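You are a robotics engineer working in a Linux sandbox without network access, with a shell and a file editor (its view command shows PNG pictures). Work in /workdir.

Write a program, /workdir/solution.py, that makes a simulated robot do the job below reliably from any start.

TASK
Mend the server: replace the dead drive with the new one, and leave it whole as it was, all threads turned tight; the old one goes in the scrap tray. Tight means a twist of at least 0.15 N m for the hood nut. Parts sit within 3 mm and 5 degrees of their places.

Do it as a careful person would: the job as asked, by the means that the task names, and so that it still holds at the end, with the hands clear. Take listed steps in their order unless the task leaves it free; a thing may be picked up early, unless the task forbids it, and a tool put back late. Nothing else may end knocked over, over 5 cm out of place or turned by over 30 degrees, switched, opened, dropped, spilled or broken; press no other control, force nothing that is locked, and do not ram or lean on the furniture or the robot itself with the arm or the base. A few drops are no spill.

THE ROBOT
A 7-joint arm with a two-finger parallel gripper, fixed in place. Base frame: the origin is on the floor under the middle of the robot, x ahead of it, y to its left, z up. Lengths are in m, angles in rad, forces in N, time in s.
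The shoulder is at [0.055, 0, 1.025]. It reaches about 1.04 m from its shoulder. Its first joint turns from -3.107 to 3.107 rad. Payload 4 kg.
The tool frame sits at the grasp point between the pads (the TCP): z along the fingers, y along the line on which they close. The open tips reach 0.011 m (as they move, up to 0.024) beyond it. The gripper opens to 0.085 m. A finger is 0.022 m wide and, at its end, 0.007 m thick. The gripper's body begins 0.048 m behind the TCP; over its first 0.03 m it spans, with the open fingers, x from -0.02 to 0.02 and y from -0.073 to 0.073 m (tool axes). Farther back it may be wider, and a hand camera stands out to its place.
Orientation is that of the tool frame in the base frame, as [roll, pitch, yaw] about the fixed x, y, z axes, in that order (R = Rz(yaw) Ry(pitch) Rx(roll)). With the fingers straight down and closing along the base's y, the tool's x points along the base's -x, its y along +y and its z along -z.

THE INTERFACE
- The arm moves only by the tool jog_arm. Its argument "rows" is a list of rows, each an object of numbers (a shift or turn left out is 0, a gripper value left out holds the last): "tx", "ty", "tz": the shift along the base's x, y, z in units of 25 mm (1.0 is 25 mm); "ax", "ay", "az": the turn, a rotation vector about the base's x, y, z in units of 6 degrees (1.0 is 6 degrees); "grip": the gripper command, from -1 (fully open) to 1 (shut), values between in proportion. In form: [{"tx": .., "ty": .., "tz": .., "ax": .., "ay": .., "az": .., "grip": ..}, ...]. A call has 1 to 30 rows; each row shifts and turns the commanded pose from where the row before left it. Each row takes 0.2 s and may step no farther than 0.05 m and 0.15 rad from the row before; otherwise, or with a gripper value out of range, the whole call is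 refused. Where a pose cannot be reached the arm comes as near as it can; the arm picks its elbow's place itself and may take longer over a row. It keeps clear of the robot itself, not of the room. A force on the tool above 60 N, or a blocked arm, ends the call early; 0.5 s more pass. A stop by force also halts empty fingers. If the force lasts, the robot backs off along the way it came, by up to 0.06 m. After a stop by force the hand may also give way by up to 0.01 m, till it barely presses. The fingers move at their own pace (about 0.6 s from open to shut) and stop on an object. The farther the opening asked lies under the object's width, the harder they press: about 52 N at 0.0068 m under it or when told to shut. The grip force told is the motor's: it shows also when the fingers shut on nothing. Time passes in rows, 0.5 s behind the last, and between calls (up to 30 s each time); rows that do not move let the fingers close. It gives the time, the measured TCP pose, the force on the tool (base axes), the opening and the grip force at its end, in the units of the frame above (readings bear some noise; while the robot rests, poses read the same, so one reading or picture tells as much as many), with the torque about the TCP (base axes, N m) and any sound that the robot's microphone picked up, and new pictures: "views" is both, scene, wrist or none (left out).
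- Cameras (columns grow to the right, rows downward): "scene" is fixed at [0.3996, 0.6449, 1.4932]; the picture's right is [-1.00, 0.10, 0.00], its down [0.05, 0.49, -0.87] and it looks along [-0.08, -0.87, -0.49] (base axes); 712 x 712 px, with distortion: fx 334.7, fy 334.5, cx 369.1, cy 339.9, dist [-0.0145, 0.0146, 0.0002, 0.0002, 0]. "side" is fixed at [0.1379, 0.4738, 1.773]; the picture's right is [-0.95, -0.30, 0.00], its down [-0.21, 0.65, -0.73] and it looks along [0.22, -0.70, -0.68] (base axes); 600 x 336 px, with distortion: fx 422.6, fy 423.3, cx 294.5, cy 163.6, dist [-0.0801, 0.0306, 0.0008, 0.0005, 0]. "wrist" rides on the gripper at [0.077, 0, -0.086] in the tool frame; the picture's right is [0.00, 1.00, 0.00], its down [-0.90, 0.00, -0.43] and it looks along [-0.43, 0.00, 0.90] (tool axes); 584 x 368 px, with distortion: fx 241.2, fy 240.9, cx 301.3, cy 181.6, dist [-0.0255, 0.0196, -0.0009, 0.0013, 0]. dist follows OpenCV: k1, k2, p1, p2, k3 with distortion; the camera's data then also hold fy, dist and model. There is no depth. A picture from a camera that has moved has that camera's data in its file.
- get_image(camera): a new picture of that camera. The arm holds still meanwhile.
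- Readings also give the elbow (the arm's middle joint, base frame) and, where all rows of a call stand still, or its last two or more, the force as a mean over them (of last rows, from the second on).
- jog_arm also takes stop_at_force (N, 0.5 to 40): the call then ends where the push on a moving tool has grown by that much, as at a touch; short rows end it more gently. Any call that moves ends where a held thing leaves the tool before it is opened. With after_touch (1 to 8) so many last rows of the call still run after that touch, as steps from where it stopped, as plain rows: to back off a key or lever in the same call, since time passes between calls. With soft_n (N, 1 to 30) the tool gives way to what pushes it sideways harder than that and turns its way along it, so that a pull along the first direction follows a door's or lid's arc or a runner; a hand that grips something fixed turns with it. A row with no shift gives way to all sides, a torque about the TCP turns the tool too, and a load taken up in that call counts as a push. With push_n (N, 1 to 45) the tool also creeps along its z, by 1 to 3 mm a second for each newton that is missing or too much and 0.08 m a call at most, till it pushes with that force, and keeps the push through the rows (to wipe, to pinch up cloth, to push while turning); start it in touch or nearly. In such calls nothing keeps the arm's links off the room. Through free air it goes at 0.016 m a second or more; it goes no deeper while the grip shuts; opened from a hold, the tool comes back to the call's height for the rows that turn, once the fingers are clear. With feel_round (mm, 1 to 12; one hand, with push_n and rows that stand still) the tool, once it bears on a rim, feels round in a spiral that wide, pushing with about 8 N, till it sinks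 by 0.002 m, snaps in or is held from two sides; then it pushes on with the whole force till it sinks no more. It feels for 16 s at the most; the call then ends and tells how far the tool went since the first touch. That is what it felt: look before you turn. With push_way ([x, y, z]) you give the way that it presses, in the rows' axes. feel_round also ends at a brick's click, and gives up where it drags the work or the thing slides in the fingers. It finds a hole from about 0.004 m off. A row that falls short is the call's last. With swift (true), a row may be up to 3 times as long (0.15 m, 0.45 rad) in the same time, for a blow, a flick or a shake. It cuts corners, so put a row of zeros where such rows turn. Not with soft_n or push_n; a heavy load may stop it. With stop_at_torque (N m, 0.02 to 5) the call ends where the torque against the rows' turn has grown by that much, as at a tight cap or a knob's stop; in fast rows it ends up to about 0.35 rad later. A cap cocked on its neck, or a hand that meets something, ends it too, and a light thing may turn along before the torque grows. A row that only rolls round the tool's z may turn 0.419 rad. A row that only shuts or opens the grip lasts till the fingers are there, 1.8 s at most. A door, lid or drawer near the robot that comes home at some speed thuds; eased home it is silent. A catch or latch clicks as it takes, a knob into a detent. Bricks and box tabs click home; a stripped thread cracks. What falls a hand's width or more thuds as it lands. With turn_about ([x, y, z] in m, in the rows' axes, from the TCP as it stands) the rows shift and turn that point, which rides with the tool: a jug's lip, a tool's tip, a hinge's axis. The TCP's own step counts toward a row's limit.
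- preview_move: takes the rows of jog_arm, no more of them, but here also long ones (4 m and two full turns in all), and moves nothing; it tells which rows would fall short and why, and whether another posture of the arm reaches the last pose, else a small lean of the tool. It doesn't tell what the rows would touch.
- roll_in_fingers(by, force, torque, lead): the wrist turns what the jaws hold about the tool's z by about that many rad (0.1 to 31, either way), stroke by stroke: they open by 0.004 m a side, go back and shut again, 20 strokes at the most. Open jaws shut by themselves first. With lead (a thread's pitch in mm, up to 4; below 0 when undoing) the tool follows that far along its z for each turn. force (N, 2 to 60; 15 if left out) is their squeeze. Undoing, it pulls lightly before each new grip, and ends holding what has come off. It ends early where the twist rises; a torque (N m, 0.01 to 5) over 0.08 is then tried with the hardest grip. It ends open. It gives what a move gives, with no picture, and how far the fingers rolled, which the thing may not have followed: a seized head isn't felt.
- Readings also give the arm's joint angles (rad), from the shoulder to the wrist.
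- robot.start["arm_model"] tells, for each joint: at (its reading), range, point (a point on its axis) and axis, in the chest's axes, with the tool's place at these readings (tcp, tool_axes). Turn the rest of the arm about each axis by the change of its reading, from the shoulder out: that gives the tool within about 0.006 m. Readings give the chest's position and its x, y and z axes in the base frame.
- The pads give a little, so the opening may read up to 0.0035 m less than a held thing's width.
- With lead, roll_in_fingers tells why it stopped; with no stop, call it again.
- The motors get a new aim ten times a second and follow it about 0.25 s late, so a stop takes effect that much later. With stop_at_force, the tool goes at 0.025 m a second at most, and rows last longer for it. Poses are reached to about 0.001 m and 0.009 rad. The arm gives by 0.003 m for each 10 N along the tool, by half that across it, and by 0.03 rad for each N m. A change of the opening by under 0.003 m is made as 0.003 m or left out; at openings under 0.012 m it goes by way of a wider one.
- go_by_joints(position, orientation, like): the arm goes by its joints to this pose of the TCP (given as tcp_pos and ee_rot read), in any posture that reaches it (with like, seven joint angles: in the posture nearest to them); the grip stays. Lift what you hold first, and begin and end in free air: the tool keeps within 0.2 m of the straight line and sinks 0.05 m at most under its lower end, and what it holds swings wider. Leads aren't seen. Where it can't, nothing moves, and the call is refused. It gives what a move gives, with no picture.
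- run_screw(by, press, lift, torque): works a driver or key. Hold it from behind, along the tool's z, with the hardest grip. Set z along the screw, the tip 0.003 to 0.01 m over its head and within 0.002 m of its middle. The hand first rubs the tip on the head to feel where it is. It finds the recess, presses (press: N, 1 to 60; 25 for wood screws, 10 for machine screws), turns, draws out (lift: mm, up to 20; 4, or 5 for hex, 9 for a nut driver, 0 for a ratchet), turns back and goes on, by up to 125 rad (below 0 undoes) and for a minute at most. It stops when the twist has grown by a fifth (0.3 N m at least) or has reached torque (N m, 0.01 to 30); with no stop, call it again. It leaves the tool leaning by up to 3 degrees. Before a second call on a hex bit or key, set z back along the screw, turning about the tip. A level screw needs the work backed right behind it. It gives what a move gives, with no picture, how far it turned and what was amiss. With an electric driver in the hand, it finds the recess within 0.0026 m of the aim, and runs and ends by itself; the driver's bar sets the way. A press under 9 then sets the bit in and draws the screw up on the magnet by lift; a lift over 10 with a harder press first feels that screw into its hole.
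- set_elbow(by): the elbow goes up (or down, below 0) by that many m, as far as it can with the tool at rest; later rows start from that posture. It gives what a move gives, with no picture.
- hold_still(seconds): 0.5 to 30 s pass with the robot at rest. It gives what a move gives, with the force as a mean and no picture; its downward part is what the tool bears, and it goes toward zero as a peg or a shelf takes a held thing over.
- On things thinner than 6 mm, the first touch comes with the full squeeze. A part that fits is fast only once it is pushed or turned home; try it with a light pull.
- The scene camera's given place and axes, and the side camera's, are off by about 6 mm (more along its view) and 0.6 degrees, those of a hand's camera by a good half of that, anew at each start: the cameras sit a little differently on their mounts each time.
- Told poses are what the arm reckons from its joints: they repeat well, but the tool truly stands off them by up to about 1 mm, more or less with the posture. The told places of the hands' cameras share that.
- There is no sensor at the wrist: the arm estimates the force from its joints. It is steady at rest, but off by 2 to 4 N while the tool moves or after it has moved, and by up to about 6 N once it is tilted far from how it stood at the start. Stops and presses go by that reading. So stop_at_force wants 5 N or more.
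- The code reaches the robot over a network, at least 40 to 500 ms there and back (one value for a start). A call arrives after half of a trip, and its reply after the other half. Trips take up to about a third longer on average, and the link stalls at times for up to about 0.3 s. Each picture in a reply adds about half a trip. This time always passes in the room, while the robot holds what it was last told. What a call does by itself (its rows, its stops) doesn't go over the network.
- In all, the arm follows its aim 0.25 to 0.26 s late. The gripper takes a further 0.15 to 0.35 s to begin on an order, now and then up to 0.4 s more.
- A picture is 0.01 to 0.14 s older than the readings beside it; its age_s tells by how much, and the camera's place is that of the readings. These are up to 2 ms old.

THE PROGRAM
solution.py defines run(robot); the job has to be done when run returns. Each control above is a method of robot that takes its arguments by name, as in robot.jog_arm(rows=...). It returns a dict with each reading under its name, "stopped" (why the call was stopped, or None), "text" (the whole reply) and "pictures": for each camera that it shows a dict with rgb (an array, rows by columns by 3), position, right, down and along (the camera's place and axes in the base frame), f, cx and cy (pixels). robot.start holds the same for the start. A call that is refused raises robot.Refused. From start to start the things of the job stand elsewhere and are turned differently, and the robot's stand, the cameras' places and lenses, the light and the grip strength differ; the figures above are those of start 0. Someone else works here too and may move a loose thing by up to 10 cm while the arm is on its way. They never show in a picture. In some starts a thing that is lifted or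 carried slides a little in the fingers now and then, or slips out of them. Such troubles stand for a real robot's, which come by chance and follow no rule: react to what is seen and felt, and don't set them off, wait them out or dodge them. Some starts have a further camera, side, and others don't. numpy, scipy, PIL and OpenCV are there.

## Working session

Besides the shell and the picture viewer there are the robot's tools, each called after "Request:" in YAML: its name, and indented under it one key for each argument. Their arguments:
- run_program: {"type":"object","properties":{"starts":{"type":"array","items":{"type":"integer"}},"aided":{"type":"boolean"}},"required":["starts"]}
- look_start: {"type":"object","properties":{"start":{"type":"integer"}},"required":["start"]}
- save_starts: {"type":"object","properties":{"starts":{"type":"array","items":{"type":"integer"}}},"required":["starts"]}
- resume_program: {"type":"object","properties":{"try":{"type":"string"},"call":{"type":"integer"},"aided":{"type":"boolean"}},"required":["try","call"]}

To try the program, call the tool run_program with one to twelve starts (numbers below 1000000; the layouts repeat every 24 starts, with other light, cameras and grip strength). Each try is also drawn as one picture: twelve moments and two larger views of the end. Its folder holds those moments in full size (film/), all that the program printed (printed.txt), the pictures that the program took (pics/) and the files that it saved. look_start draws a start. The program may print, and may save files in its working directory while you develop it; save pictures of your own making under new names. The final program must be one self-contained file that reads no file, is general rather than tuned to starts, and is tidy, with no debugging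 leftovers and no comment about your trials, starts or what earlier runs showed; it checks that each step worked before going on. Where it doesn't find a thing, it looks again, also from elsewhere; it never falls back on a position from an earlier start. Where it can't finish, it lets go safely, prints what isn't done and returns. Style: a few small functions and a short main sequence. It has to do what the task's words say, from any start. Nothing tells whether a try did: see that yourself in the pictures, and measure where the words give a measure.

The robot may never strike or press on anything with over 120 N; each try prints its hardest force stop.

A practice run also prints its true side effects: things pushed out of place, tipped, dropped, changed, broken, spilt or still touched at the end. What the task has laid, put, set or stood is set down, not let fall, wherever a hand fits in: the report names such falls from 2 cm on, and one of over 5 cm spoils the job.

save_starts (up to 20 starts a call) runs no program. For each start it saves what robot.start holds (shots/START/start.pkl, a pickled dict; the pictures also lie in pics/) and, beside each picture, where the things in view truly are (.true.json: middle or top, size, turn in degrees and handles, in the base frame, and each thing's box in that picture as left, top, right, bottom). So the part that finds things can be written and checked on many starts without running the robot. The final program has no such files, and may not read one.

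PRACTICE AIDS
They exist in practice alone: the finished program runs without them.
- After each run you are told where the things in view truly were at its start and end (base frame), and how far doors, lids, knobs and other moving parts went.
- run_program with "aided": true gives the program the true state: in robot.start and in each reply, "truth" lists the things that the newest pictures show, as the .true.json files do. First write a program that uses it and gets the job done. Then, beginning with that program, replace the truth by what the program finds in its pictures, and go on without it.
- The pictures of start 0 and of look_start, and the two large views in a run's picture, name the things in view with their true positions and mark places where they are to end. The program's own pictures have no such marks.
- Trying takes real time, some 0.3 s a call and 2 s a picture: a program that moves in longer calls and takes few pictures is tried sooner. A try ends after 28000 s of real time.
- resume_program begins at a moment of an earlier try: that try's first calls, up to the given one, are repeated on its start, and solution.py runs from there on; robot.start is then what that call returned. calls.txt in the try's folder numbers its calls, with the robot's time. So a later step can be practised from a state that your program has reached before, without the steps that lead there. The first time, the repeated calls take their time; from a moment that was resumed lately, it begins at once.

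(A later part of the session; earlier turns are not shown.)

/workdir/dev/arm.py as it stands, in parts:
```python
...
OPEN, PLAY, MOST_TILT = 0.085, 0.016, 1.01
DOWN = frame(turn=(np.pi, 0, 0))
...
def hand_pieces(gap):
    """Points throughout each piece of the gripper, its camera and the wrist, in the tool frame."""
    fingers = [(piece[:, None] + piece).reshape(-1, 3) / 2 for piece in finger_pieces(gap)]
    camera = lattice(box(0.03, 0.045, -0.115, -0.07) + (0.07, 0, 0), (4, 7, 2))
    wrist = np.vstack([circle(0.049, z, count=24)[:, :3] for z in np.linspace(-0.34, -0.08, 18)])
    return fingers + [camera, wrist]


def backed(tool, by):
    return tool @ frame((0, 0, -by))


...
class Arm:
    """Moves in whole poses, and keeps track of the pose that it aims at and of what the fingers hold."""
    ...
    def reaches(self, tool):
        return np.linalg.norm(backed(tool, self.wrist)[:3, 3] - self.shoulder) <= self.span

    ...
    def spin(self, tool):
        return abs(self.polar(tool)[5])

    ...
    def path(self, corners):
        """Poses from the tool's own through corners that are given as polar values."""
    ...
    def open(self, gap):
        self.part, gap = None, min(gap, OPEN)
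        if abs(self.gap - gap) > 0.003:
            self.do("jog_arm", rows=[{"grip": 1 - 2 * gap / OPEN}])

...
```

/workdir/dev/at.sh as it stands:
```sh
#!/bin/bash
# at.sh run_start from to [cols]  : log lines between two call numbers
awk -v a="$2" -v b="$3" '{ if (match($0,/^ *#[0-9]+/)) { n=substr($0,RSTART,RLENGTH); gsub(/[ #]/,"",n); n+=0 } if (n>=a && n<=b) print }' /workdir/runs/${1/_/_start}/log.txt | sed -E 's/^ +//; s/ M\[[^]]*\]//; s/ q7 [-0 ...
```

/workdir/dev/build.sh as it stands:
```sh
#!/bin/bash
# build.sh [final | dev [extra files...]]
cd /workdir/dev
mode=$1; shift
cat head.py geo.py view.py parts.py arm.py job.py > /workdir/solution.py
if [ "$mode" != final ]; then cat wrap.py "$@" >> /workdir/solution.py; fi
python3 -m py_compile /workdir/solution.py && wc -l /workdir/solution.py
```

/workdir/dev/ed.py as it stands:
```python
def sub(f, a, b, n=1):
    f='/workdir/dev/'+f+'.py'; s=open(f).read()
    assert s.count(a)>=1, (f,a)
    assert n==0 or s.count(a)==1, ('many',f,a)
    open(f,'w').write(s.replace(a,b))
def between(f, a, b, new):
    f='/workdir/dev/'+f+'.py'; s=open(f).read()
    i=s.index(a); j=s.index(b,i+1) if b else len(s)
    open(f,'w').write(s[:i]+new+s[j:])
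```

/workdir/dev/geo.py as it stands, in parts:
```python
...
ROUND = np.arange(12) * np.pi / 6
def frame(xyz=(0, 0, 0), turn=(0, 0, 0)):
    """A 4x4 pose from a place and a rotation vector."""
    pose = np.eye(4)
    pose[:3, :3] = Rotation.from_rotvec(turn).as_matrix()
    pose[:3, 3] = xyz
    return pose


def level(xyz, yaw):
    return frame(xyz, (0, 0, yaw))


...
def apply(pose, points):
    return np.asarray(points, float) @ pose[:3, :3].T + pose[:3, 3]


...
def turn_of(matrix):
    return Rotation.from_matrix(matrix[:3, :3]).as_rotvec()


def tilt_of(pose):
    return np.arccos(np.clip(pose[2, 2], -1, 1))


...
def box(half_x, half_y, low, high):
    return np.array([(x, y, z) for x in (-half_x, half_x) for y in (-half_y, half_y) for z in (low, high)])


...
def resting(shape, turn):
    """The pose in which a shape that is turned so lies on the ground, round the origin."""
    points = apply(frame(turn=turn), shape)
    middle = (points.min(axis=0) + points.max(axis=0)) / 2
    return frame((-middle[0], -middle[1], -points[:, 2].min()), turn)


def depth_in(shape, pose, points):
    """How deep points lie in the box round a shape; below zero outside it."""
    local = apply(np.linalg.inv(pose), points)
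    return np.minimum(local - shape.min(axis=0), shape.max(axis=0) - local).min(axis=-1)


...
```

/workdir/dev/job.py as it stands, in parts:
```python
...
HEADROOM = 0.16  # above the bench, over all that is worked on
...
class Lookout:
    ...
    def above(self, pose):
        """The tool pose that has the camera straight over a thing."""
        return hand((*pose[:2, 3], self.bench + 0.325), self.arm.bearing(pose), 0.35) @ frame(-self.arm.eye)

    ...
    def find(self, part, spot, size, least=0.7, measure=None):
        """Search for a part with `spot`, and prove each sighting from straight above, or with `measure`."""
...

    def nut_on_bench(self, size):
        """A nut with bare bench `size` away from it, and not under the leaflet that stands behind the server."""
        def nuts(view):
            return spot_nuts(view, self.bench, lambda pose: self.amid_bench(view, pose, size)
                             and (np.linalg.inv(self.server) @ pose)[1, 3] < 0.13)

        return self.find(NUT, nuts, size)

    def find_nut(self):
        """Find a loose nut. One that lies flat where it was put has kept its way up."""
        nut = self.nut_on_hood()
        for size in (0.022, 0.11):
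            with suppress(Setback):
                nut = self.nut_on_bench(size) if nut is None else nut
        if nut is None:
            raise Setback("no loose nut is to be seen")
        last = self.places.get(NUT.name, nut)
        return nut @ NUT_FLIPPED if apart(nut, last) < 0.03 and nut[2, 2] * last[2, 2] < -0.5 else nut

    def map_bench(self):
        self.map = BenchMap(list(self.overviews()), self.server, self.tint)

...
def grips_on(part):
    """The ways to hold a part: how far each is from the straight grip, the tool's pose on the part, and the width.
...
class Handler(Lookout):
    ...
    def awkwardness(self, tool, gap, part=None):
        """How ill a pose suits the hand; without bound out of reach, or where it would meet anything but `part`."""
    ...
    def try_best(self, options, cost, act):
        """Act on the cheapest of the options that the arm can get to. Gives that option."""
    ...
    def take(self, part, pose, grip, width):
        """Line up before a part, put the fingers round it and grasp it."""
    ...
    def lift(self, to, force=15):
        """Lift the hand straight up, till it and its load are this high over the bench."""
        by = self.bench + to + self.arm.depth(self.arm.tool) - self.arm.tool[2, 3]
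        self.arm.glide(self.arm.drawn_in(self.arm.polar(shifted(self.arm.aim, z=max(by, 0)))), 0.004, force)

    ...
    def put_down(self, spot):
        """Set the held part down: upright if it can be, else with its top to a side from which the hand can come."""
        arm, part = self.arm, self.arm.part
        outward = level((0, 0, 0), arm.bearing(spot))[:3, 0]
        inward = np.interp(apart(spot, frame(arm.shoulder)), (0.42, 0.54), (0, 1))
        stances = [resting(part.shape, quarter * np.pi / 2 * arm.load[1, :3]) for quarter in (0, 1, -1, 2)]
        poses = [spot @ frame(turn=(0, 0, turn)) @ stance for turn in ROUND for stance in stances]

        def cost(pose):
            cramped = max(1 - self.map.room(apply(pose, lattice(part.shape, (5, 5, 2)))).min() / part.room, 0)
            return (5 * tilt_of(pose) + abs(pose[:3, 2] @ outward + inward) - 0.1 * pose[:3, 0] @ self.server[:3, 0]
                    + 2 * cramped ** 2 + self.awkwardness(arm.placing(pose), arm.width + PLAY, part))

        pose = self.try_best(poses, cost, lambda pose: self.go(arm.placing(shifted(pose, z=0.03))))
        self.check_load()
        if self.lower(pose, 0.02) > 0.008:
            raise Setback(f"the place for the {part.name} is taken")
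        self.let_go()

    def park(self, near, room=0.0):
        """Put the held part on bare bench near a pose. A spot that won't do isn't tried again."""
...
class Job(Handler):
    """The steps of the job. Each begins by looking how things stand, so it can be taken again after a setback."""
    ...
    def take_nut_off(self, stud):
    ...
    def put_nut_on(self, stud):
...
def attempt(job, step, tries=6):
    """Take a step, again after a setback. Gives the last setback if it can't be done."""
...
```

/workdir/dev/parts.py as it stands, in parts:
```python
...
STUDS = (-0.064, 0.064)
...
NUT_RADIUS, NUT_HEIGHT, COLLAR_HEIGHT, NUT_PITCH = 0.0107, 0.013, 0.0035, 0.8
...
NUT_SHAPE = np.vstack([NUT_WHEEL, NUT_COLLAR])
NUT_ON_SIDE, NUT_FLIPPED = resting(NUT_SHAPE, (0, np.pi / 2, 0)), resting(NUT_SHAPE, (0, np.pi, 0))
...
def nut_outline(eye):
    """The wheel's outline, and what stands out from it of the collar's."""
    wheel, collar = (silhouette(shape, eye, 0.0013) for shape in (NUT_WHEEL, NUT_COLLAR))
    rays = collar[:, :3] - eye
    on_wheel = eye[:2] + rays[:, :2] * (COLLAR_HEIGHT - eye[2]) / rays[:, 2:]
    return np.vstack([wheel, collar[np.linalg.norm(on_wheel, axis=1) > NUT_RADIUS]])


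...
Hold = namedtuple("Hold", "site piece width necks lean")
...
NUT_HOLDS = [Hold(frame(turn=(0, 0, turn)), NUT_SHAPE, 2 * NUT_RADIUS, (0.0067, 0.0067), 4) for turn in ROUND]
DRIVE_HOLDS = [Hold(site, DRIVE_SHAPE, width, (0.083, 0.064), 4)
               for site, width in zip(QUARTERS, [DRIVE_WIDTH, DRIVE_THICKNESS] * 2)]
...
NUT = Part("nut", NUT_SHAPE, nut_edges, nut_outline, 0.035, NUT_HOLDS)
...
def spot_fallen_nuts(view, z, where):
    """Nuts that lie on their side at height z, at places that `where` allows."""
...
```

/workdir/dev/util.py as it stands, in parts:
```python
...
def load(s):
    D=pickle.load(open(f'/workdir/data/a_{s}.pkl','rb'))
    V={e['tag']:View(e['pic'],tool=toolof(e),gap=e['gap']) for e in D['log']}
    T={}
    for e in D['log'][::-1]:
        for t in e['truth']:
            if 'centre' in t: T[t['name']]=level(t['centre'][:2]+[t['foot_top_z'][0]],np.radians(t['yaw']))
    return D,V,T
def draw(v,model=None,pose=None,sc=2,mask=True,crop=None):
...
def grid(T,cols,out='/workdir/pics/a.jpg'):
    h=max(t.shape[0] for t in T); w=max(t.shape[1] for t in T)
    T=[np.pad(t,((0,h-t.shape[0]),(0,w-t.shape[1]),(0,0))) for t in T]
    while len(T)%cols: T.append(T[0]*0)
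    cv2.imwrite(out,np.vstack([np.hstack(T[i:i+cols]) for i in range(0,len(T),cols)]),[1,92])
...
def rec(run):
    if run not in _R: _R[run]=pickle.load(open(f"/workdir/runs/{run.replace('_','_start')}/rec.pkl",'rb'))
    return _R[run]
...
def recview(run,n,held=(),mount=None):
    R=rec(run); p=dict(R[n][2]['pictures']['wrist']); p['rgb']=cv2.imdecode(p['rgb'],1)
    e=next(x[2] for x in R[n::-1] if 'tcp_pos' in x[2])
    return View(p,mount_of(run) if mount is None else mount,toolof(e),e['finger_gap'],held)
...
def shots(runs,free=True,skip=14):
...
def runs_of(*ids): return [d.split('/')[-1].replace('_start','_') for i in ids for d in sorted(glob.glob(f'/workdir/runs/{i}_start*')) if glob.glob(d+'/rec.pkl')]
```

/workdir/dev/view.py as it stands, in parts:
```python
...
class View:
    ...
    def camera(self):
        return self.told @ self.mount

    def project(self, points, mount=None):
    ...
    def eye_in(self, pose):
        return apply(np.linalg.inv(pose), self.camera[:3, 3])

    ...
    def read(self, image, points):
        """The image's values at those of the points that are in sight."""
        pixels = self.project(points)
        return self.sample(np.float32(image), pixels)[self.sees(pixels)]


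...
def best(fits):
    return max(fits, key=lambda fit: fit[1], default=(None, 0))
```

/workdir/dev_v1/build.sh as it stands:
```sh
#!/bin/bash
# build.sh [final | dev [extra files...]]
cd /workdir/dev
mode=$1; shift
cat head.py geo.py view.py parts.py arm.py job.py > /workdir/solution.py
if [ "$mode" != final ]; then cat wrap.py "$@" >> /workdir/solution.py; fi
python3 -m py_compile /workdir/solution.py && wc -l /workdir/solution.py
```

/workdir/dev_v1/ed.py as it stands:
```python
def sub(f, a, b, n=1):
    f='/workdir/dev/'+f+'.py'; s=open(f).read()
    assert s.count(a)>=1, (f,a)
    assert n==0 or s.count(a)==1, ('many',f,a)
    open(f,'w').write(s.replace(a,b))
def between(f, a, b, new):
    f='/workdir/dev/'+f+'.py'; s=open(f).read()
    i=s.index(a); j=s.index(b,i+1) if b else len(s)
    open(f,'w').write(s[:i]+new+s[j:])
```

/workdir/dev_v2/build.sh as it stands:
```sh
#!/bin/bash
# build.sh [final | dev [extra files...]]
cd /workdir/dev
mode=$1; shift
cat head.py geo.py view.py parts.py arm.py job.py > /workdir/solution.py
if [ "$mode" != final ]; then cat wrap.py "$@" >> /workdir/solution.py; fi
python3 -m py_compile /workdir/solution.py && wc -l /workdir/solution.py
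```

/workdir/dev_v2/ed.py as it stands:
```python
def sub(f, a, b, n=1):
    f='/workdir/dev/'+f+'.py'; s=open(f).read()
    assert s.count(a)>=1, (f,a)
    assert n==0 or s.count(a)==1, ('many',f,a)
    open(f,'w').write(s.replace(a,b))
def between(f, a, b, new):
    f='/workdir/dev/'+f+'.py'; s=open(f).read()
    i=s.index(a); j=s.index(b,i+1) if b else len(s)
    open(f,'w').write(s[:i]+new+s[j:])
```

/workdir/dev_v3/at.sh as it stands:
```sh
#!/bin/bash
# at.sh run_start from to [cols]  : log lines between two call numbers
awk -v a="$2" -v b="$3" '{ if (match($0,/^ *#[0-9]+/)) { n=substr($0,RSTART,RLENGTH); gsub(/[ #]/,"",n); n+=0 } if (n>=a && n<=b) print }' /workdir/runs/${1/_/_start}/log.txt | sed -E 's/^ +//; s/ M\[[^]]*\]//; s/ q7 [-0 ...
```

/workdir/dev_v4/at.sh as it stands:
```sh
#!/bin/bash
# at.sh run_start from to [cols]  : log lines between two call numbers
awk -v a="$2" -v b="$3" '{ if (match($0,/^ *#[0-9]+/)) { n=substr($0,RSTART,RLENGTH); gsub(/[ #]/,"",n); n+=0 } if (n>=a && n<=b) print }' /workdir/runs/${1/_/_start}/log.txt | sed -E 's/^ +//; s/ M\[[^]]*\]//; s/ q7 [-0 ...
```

```bash
cd /workdir && cat > /tmp/e.py <<'EOF'
import sys; sys.path.insert(0,'dev')
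from ed import *
sub('parts','''DRIVE_HOLDS = [Hold(site''','''NUT_HOLDS += [Hold(frame((0, 0, NUT_HEIGHT / 2), (np.pi / 2, 0, 0)), NUT_SHAPE, NUT_HEIGHT, (0, 0), 4)]
DRIVE_HOLDS = [Hold(site''')
sub('job','''        stances = [resting(part.shape, quarter * np.pi / 2 * arm.load[1, :3]) for quarter in (0, 1, -1, 2)]
''','''        across = arm.load[1, :3]
        laid = NUT_ON_SIDE if abs(across[2]) > 0.9 else np.eye(4)
        stances = [resting(part.shape, turn_of(laid @ frame(turn=turn * across))) for turn in ROUND[::3]]
''')
sub('job','''    def nut_on_bench(self, size):''','''    def nut_on_bench(self, size, least):''')
sub('job','''        return self.find(NUT, nuts, size)''','''        return self.find(NUT, nuts, size, least)''')
sub('job','''        for size in (0.022, 0.11):
            with suppress(Setback):
                nut = self.nut_on_bench(size) if nut is None else nut
''','''        for size, least in ((0.022, 0.65), (0.11, 0.7), (0.11, 0.5)):
            with suppress(Setback):
                nut = self.nut_on_bench(size, least) if nut is None else nut
''')
EOF
python3 /tmp/e.py; cat > dev/x_nut3.py <<'EOF'


def MAIN(robot):
    job = Job(robot)
    rng = np.random.default_rng(int(abs(robot.start["tcp_pos"][0]) * 1e4))

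    def to_wall():
        job.map_bench()
        nut = job.find_nut()
        ways = [w for w in grips_on(NUT) if 0.85 < tilt_of(w[1] @ DOWN) < 0.95 and w[2] > 0.02]
        job.try_best(ways, lambda w: job.awkwardness(nut @ w[1], 0.037, NUT), lambda w: job.take(NUT, nut, *w[1:]))
        job.lift(HEADROOM)
        job.arm.load = job.arm.load @ NUT_FLIPPED
        job.park(nut, 0.08)
        nut = job.find_nut()
        ways = [w for w in grips_on(NUT) if 0.5 < tilt_of(nut @ w[1] @ DOWN) < 0.7 and w[2] < 0.02]
        job.try_best(ways, lambda w: job.awkwardness(nut @ w[1], 0.03, NUT), lambda w: job.take(NUT, nut, *w[1:]))
        job.lift(HEADROOM)
        job.put_down(job.server @ frame((rng.uniform(-0.06, 0.06), -0.05 - rng.uniform(0.013, 0.025), 0)))
        print("laid", job.places["nut"][:3, 2:].T.round(3).tolist())

    for step in (job.survey, job.feel_bench, job.calibrate, job.find_supplies, job.bring_server_near,
                 lambda: job.take_nut_off(STUDS[0]), to_wall, lambda: job.put_nut_on(STUDS[0])):
        if attempt(job, step, 4):
            return print("failure")
    print("done")
EOF
dev/build.sh dev x_nut3.py
```

```text
1854 /workdir/solution.py
```

Request:
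run_program:
  starts: [26,28,32,41]
  aided: true

```text
start 26: the program ran to its end; ended at 777 s after 319 calls; force stops 0; side effects: none; picture: runs/032_start26/film.png
truly, at the start (base frame, m): server case middle [0.459, -0.485, 0.811], turned -136.0 degrees; server hood middle [0.459, -0.485, 0.856], turned -136.0 degrees; new drive middle [0.247, -0.601, 0.801], turned -135.0 degrees; hood nut middle [0.505, -0.44, 0.878], turned -136.0 degrees; hood nut middle [0.414, -0.53, 0.878], turned -136.0 degrees; scrap tray top [0.573, -0.29, 0.744], turned -135.0 degrees; scrap tray middle [0.573, -0.29, 0.757], turned -135.0 degrees
truly, at the end (base frame, m): server case middle [0.459, -0.485, 0.811], turned -136.0 degrees; server hood middle [0.459, -0.485, 0.856], turned -136.0 degrees; new drive middle [0.247, -0.601, 0.801], turned -135.0 degrees; hood nut middle [0.26, -0.4, 0.751], turned -46.0 degrees; hood nut middle [0.414, -0.53, 0.878], turned -135.0 degrees; scrap tray top [0.573, -0.29, 0.744], turned -135.0 degrees; spare drive tray middle [0.247, -0.601, 0.752], turned -135.0 degrees; scrap tray middle [0.573, -0.29, 0.757], turned -135.0 degrees
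#173 try_best: the hand has no way there
#221 try_best: the hand has no way there
#270 try_best: the hand has no way there
#318 try_best: the hand has no way there
failure

start 28: the program ran to its end; ended at 994 s after 388 calls; force stops 0; side effects: none; picture: runs/032_start28/film.png
truly, at the start (base frame, m): server case middle [0.2, -0.618, 0.811], turned -168.0 degrees; server hood middle [0.2, -0.618, 0.856], turned -168.0 degrees; new drive middle [-0.05, -0.55, 0.801], turned 180.0 degrees; hood nut middle [0.262, -0.605, 0.878], turned -168.0 degrees; hood nut middle [0.137, -0.632, 0.878], turned -168.0 degrees; scrap tray top [0.4, -0.56, 0.744], turned 180.0 degrees; scrap tray middle [0.4, -0.56, 0.757], turned 180.0 degrees; spare drive tray middle [-0.05, -0.55, 0.752], turned 180.0 degrees
truly, at the end (base frame, m): server case middle [0.2, -0.618, 0.811], turned -168.0 degrees; server hood middle [0.2, -0.618, 0.856], turned -168.0 degrees; new drive middle [-0.05, -0.55, 0.801], turned 180.0 degrees; hood nut middle [0.092, -0.48, 0.751], turned -138.0 degrees; hood nut middle [0.137, -0.632, 0.878], turned -168.0 degrees; scrap tray top [0.4, -0.56, 0.744], turned 180.0 degrees; spare drive tray middle [-0.05, -0.55, 0.752], turned 180.0 degrees; scrap tray middle [0.4, -0.56, 0.757], turned 180.0 degrees; server leaflet middle [0.128, -0.829, 0.873], turned -174.0 degrees
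#172 try_best: the hand has no way there
#235 try_best: the hand has no way there
#304 try_best: the hand has no way there
#376 try_best: the hand has no way there
failure

start 32: the program ran to its end; ended at 832 s after 350 calls; force stops 0; side effects: none; picture: runs/032_start32/film.png
truly, at the start (base frame, m): server case middle [0.246, -0.562, 0.811], turned 164.0 degrees; server hood middle [0.246, -0.562, 0.856], turned 164.0 degrees; new drive middle [0.0, -0.5, 0.801], turned 180.0 degrees; hood nut middle [0.307, -0.579, 0.878], turned 164.0 degrees; hood nut middle [0.184, -0.545, 0.878], turned 164.0 degrees; scrap tray top [0.45, -0.51, 0.744], turned 180.0 degrees; scrap tray middle [0.45, -0.51, 0.757], turned 180.0 degrees
truly, at the end (base frame, m): server case middle [0.246, -0.562, 0.811], turned 164.0 degrees; server hood middle [0.246, -0.562, 0.856], turned 164.0 degrees; new drive middle [0.0, -0.5, 0.801], turned 180.0 degrees; hood nut middle [0.166, -0.371, 0.751], turned -77.0 degrees; hood nut middle [0.184, -0.545, 0.878], turned 164.0 degrees; scrap tray top [0.45, -0.51, 0.744], turned 180.0 degrees; spare drive tray middle [0.0, -0.5, 0.752], turned 180.0 degrees; scrap tray middle [0.45, -0.51, 0.757], turned 180.0 degrees
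#172 try_best: the hand has no way there
#227 line_up: the arm can't get to a place
#229 line_up: the arm can't get to a place
#229 try_best: the hand has no way there
#289 try_best: the hand has no way there
#349 try_best: the hand has no way there
failure

start 41: the program ran to its end; ended at 718 s after 284 calls; force stops 0; side effects: none; picture: runs/032_start41/film.png
truly, at the start (base frame, m): server case middle [0.214, -0.568, 0.811], turned 153.0 degrees; server hood middle [0.214, -0.568, 0.856], turned 153.0 degrees; new drive middle [0.0, -0.5, 0.801], turned 180.0 degrees; hood nut middle [0.271, -0.596, 0.878], turned 153.0 degrees; hood nut middle [0.157, -0.539, 0.878], turned 153.0 degrees; scrap tray top [0.45, -0.51, 0.744], turned 180.0 degrees; spare drive tray middle [0.0, -0.5, 0.752], turned 180.0 degrees
truly, at the end (base frame, m): server case middle [0.214, -0.568, 0.811], turned 153.0 degrees; server hood middle [0.214, -0.568, 0.856], turned 153.0 degrees; new drive middle [0.0, -0.5, 0.801], turned 180.0 degrees; hood nut middle [0.163, -0.382, 0.751], turned 44.0 degrees; hood nut middle [0.157, -0.539, 0.878], turned 154.0 degrees; scrap tray top [0.45, -0.51, 0.744], turned 180.0 degrees; spare drive tray middle [0.0, -0.5, 0.752], turned 180.0 degrees; scrap tray middle [0.45, -0.51, 0.757], turned 180.0 degrees
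#172 try_best: the hand has no way there
#229 line_up: the nut is no longer where it was seen
#261 take: the fingers missed the nut
#283 try_best: the hand has no way there
failure
```

```bash
cd /workdir && cat > dev/t64.py <<'EOF'
exec(open('/workdir/dev/util.py').read()); exec(open('/workdir/dev/arm.py').read()); exec(open('/workdir/dev/job.py').read())
S=np.eye(4)
pose=NUT_ON_SIDE
for d,g,w in grips_on(NUT):
    t=pose@g
    if tilt_of(t@DOWN)<1.01 and (w<0.02 or abs(t[2,1])<0.01):
        print(round(d,2),w,round(tilt_of(t@DOWN),2),t[:3,3].round(4),[round(-apply(t,pc)[:,2].min(),4) for pc in hand_pieces(w+PLAY)][:2])
EOF
python3 dev/t64.py | awk 'NR%3==0 || $2<0.02' | head -40; dev/at.sh 032_41 229 262 150 | grep -E "take nut|fit|missed|grip=|find_nut" | head
```

```text
4.8 0.0214 0.67 [0.0186 0.     0.027 ] [np.float64(-0.0531), np.float64(-0.0008)]
8.69 0.0214 0.22 [0.0112 0.     0.0285] [np.float64(-0.0706), np.float64(-0.0028)]
9.59 0.0214 0.22 [-0.0112  0.      0.0285] [np.float64(-0.0706), np.float64(-0.0028)]
10.49 0.0214 0.67 [-0.0186  0.      0.027 ] [np.float64(-0.0531), np.float64(-0.0008)]
11.09 0.0214 0.97 [-0.021 -0.     0.024] [np.float64(-0.0364), np.float64(-0.0004)]
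10.19 0.0214 0.52 [-0.0166 -0.      0.0276] [np.float64(-0.0598), np.float64(-0.001)]
9.29 0.0214 0.07 [-0.0079 -0.      0.0289] [np.float64(-0.0745), np.float64(-0.0046)]
8.39 0.0214 0.37 [ 0.0141 -0.      0.0277] [np.float64(-0.0653), np.float64(-0.0013)]
4.5 0.0214 0.82 [ 0.0201 -0.      0.0257] [np.float64(-0.0452), np.float64(-0.0006)]
9.14 0.013 0.97 [ 0.0002 -0.0168  0.0241] [np.float64(-0.0365), np.float64(-0.0001)]
9.14 0.013 0.82 [ 0.0002 -0.0159  0.0259] [np.float64(-0.0454), np.float64(-0.0002)]
9.14 0.013 0.67 [ 0.0002 -0.0144  0.0271] [np.float64(-0.0533), np.float64(-0.0003)]
9.14 0.013 0.52 [ 0.0002 -0.0123  0.0278] [np.float64(-0.06), np.float64(-0.0005)]
9.14 0.013 0.37 [ 0.0002 -0.0098  0.0279] [np.float64(-0.0655), np.float64(-0.0007)]
9.14 0.013 0.22 [ 0.0002 -0.0069  0.0287] [np.float64(-0.0708), np.float64(-0.0022)]
9.14 0.013 0.07 [ 0.0002 -0.0036  0.0291] [np.float64(-0.0747), np.float64(-0.004)]
9.14 0.013 0.07 [0.0002 0.0036 0.0291] [np.float64(-0.0747), np.float64(-0.004)]
9.14 0.013 0.22 [0.0002 0.0069 0.0287] [np.float64(-0.0708), np.float64(-0.0022)]
9.14 0.013 0.37 [0.0002 0.0098 0.0279] [np.float64(-0.0655), np.float64(-0.0007)]
9.14 0.013 0.52 [0.0002 0.0123 0.0278] [np.float64(-0.06), np.float64(-0.0005)]
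9.14 0.013 0.67 [0.0002 0.0144 0.0271] [np.float64(-0.0533), np.float64(-0.0003)]
9.14 0.013 0.82 [0.0002 0.0159 0.0259] [np.float64(-0.0454), np.float64(-0.0002)]
9.14 0.013 0.97 [0.0002 0.0168 0.0241] [np.float64(-0.0365), np.float64(-0.0001)]
fit (<0.1628,-0.3709,0.7510 y-27.5 t1.571>,0.3125) 
#234 t637 grip=-1.00  p[0.1856,-0.4636,1.1696] F[-0.7,-1.5,-1.5] gap 0.0848 gf 0.2 
> find_nut
< find_nut <0.1628,-0.3807,0.7510 y38.1 t1.571>
> take nut <0.1628,-0.3807,0.7510 y38.1 t1.571> <-0.0163,0.0000,0.0249 y0.0 t0.898> 0.0214
#251 t658 grip=0.12  p[0.1512,-0.3339,0.9568] F[-0.8,-3.5,0.3] gap 0.0373 gf 0.0 
fit (<0.1627,-0.3805,0.7510 y37.9 t1.571>,0.5000) 
#259 t678 grip=1.00  p[0.1827,-0.3649,0.7687] F[-1.5,-1.5,2.3] gap 0.0104 gf 45.7 
#261 t680 grip=0.12  p[0.1828,-0.3651,0.7676] F[-1.3,-2.6,-0.7] gap 0.0373 gf 0.0 
! take the fingers missed the nut
```

```bash
cd /workdir && dev/at.sh 032_26 150 174 170 | grep -vE "best \(None|get_image|^#[0-9]+ t[0-9]+ x|TRUTH" | cut -c1-170 | tail -24; grep -c . runs/032_start26/log.txt
```

```text
> free_spot <0.4199,-0.2598,0.7403 y-135.4 t0.000> [(160,3)] 0.0800
< free_spot <0.3550,-0.3400,0.7403 y-135.4 t0.000>
> put_down <0.3550,-0.3400,0.7403 y-135.4 t0.000>
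> try_best (<0.3550,-0.3400,0.7403 y-135.4 t0.000>,<0.3477,-0.3415,0.7510 y-75.7 t1.571>,<0.3550,-0.3399,0.7530 y-15.5 t0.007>) _ _
< try_best <0.3494,-0.3450,0.7510 y-45.7 t1.571>
> check_load
> lower <0.3494,-0.3450,0.7510 y-45.7 t1.571> 0.0200
< lower -0.0002
> let_go
#161 t483 grip=0.12  p[0.3403,-0.3538,0.7664] F[5.4,0.0,0.6] gap 0.0372 gf 0.2 
> find_nut
> nut_on_hood
#166 t495 grip=-1.00  p[0.4325,-0.4513,0.9574] F[0.7,-2.6,0.3] gap 0.0851 gf 0.1 
> nut_on_bench 0.0220 0.6500
> find nut _ 0.0220 0.6500
best (<0.3587,-0.3356,0.7510 y-135.8 t1.571>,0.7795)
< find <0.3587,-0.3356,0.7510 y-135.8 t1.571>
< nut_on_bench <0.3587,-0.3356,0.7510 y-135.8 t1.571>
< find_nut <0.3587,-0.3356,0.7510 y-135.8 t1.571>
> try_best ((9.1416,<-0.0164,-0.0144,0.0065 y-51.4 t1.571>,0.0130),(9.1416,<-0.0171,-0.0123,0.0065 y-60.0 t1.571>,0.0130),(9.1416,<-0.0171,0.0123,0.0065 y-120.0 t1.571>,0
! try_best the hand has no way there
> free_hand
> lift 0.1600
> map_bench
518
```

```bash
cd /workdir && cat > dev/t65.py <<'EOF'
exec(open('/workdir/dev/util.py').read()); exec(open('/workdir/dev/arm.py').read()); exec(open('/workdir/dev/job.py').read())
class Rb: pass
r=Rb(); R=rec('032_26'); r.start=dict(R[0][2]); r.start['pictures']={'wrist':dict(R[0][2]['pictures']['wrist'])}
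arm=Arm(r)
nut=level((0.3587,-0.3356,0.7403),np.radians(-135.8))@NUT_ON_SIDE; S=level((0.459,-0.485,0.7403),np.radians(-135.4))
for d,g,w in grips_on(NUT):
    t=nut@g
    if w<0.02 and 0.5<tilt_of(t@DOWN)<0.7:
        print(round(arm.spin(t),2),[arm.reaches(x) for x in (t,backed(t,0.06))],[round(depth_in(box(2,2,-1,0),S,apply(t,pc)).max(),4) for pc in hand_pieces(0.03)])
EOF
python3 dev/t65.py | sed 's/np.float64//g'
```

```text
3.1 [np.True_, np.True_] [(-0.0533), (-0.0004), (-0.0285), (-0.0004), (-0.0285), (-0.0195), (-0.0591)]
3.1 [np.True_, np.True_] [(-0.06), (-0.0005), (-0.0322), (-0.0005), (-0.0322), (-0.0384), (-0.0726)]
3.1 [np.True_, np.True_] [(-0.06), (-0.0005), (-0.0322), (-0.0005), (-0.0322), (-0.1084), (-0.0726)]
3.1 [np.True_, np.True_] [(-0.0533), (-0.0004), (-0.0285), (-0.0004), (-0.0285), (-0.1068), (-0.0591)]
```

```bash
cd /workdir && python3 - <<'EOF'
import sys; sys.path.insert(0,'dev')
from ed import *
sub('parts','''NUT_HOLDS += [Hold(frame((0, 0, NUT_HEIGHT / 2), (np.pi / 2, 0, 0)), NUT_SHAPE, NUT_HEIGHT, (0, 0), 4)]''',
'''NUT_HOLDS += [Hold(frame((0, 0, NUT_HEIGHT / 2), (turn, 0, 0)), NUT_SHAPE, NUT_HEIGHT, (0, 0), 4) for turn in ROUND[3::6]]''')
EOF
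cat > dev/t66.py <<'EOF'
exec(open('/workdir/dev/util.py').read())
D=pickle.load(open('/workdir/data/above.pkl','rb'))
D=[d for d in D if not d[0].startswith('032')]
for run,n,v,T in shots(runs_of('032')):
    c=v.camera[:3,3]
    for t in T:
        p=np.array(t['centre'])
        if t['name']=='hood nut' and np.linalg.norm(c[:2]-p[:2])<0.02 and c[2]>1.0 and p[2]<0.76: D.append((run,n,t['tilt'],p,t['yaw']))
pickle.dump(D,open('/workdir/data/above.pkl','wb'))
out=[]; k=0
for run,n,tl,p,yaw in D:
    if abs(tl-90)>20: continue
    k+=1
    v=recview(run,n)
    nut,s=best(spot_fallen_nuts(v,0.7404,lambda pl: np.linalg.norm(pl[:2,3]-p[:2])<0.015))
    e=99 if nut is None else abs((np.degrees(np.arctan2(nut[1,2],nut[0,2]))-yaw)%180-90)
    if e>12 or s<0.65:
        print(run,n,round(s,2),round(e)); q=v.project(p[None])[0].round().astype(int); r=18
        out.append(draw(v,None if nut is None else nut_outline(v.eye_in(nut)),nut,sc=5,mask=False,crop=(q[0]-r,q[1]-r,q[0]+r,q[1]+r)))
print(k); grid(out,8)
EOF
rm -f pics/a.jpg; python3 dev/t66.py
```

```text
030_28 503 0.74 16
030_28 512 0.72 19
030_28 558 0.69 34
030_28 638 0.66 36
032_41 221 0.73 33
032_41 250 0.71 33
103
```

View /workdir/pics/a.jpg

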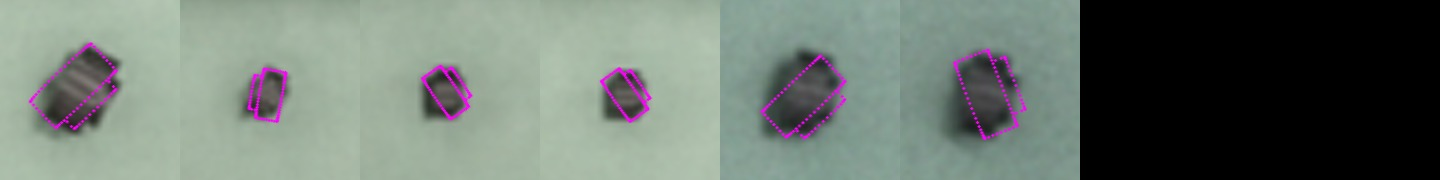

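```bash
cd /workdir && ls && ls dev && wc -l dev/{head,geo,view,parts,arm,job}.py && python3 dev/lint.py | head -20 && cat dev/build.sh && cat dev/x_nut3.py
```

```text
__pycache__
data
dev
dev_v1
dev_v2
dev_v3
dev_v4
dev_v5
dump.py
mont.py
pics
runs
shots
solution.py
start0
arm.py
at.sh
build.sh
drops.py
dropset.py
e1.py
e10.py
e11.py
e12.py
e2.py
e3.py
e4.py
e5.py
e6.py
e7.py
e8.py
e9.py
ed.py
geo.py
head.py
job.py
l.sh
lib0.py
lint.py
m.py
moves.py
p.py
parts.py
seq.sh
slides.py
steps.py
t1.py
t10.py
t11.py
t12.py
t13.py
t14.py
t2.py
t20.py
t21.py
t22.py
t23.py
t24.py
t25.py
t26.py
t3.py
t30.py
t31.py
t32.py
t33.py
t34.py
t35.py
t36.py
t37.py
t38.py
t39.py
t4.py
t40.py
t41.py
t42.py
t43.py
t44.py
t45.py
t46.py
t47.py
t48.py
t49.py
t5.py
t50.py
t51.py
t52.py
t53.py
t54.py
t55.py
t56.py
t57.py
t58.py
t59.py
t6.py
t60.py
t61.py
t62.py
t63.py
t64.py
t65.py
t66.py
t7.py
t8.py
t9.py
tl.sh
util.py
view.py
wrap.py
x_drops.py
x_hood.py
x_inj.py
x_nut.py
x_nut2.py
x_nut3.py
    1 dev/head.py
  132 dev/geo.py
  218 dev/view.py
  289 dev/parts.py
  224 dev/arm.py
  765 dev/job.py
 1629 total
undefined set()
unused set()
attr? set()
long [426, 947, 1258, 1454, 1488, 1509, 1510] 1632
#!/bin/bash
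# build.sh [final | dev [extra files...]]
cd /workdir/dev
mode=$1; shift
cat head.py geo.py view.py parts.py arm.py job.py > /workdir/solution.py
if [ "$mode" != final ]; then cat wrap.py "$@" >> /workdir/solution.py; fi
python3 -m py_compile /workdir/solution.py && wc -l /workdir/solution.py


def MAIN(robot):
    job = Job(robot)
    rng = np.random.default_rng(int(abs(robot.start["tcp_pos"][0]) * 1e4))

    def to_wall():
        job.map_bench()
        nut = job.find_nut()
        ways = [w for w in grips_on(NUT) if 0.85 < tilt_of(w[1] @ DOWN) < 0.95 and w[2] > 0.02]
        job.try_best(ways, lambda w: job.awkwardness(nut @ w[1], 0.037, NUT), lambda w: job.take(NUT, nut, *w[1:]))
        job.lift(HEADROOM)
        job.arm.load = job.arm.load @ NUT_FLIPPED
        job.park(nut, 0.08)
        nut = job.find_nut()
        ways = [w for w in grips_on(NUT) if 0.5 < tilt_of(nut @ w[1] @ DOWN) < 0.7 and w[2] < 0.02]
        job.try_best(ways, lambda w: job.awkwardness(nut @ w[1], 0.03, NUT), lambda w: job.take(NUT, nut, *w[1:]))
        job.lift(HEADROOM)
        job.put_down(job.server @ frame((rng.uniform(-0.06, 0.06), -0.05 - rng.uniform(0.013, 0.025), 0)))
        print("laid", job.places["nut"][:3, 2:].T.round(3).tolist())

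    for step in (job.survey, job.feel_bench, job.calibrate, job.find_supplies, job.bring_server_near,
                 lambda: job.take_nut_off(STUDS[0]), to_wall, lambda: job.put_nut_on(STUDS[0])):
        if attempt(job, step, 4):
            return print("failure")
    print("done")
```

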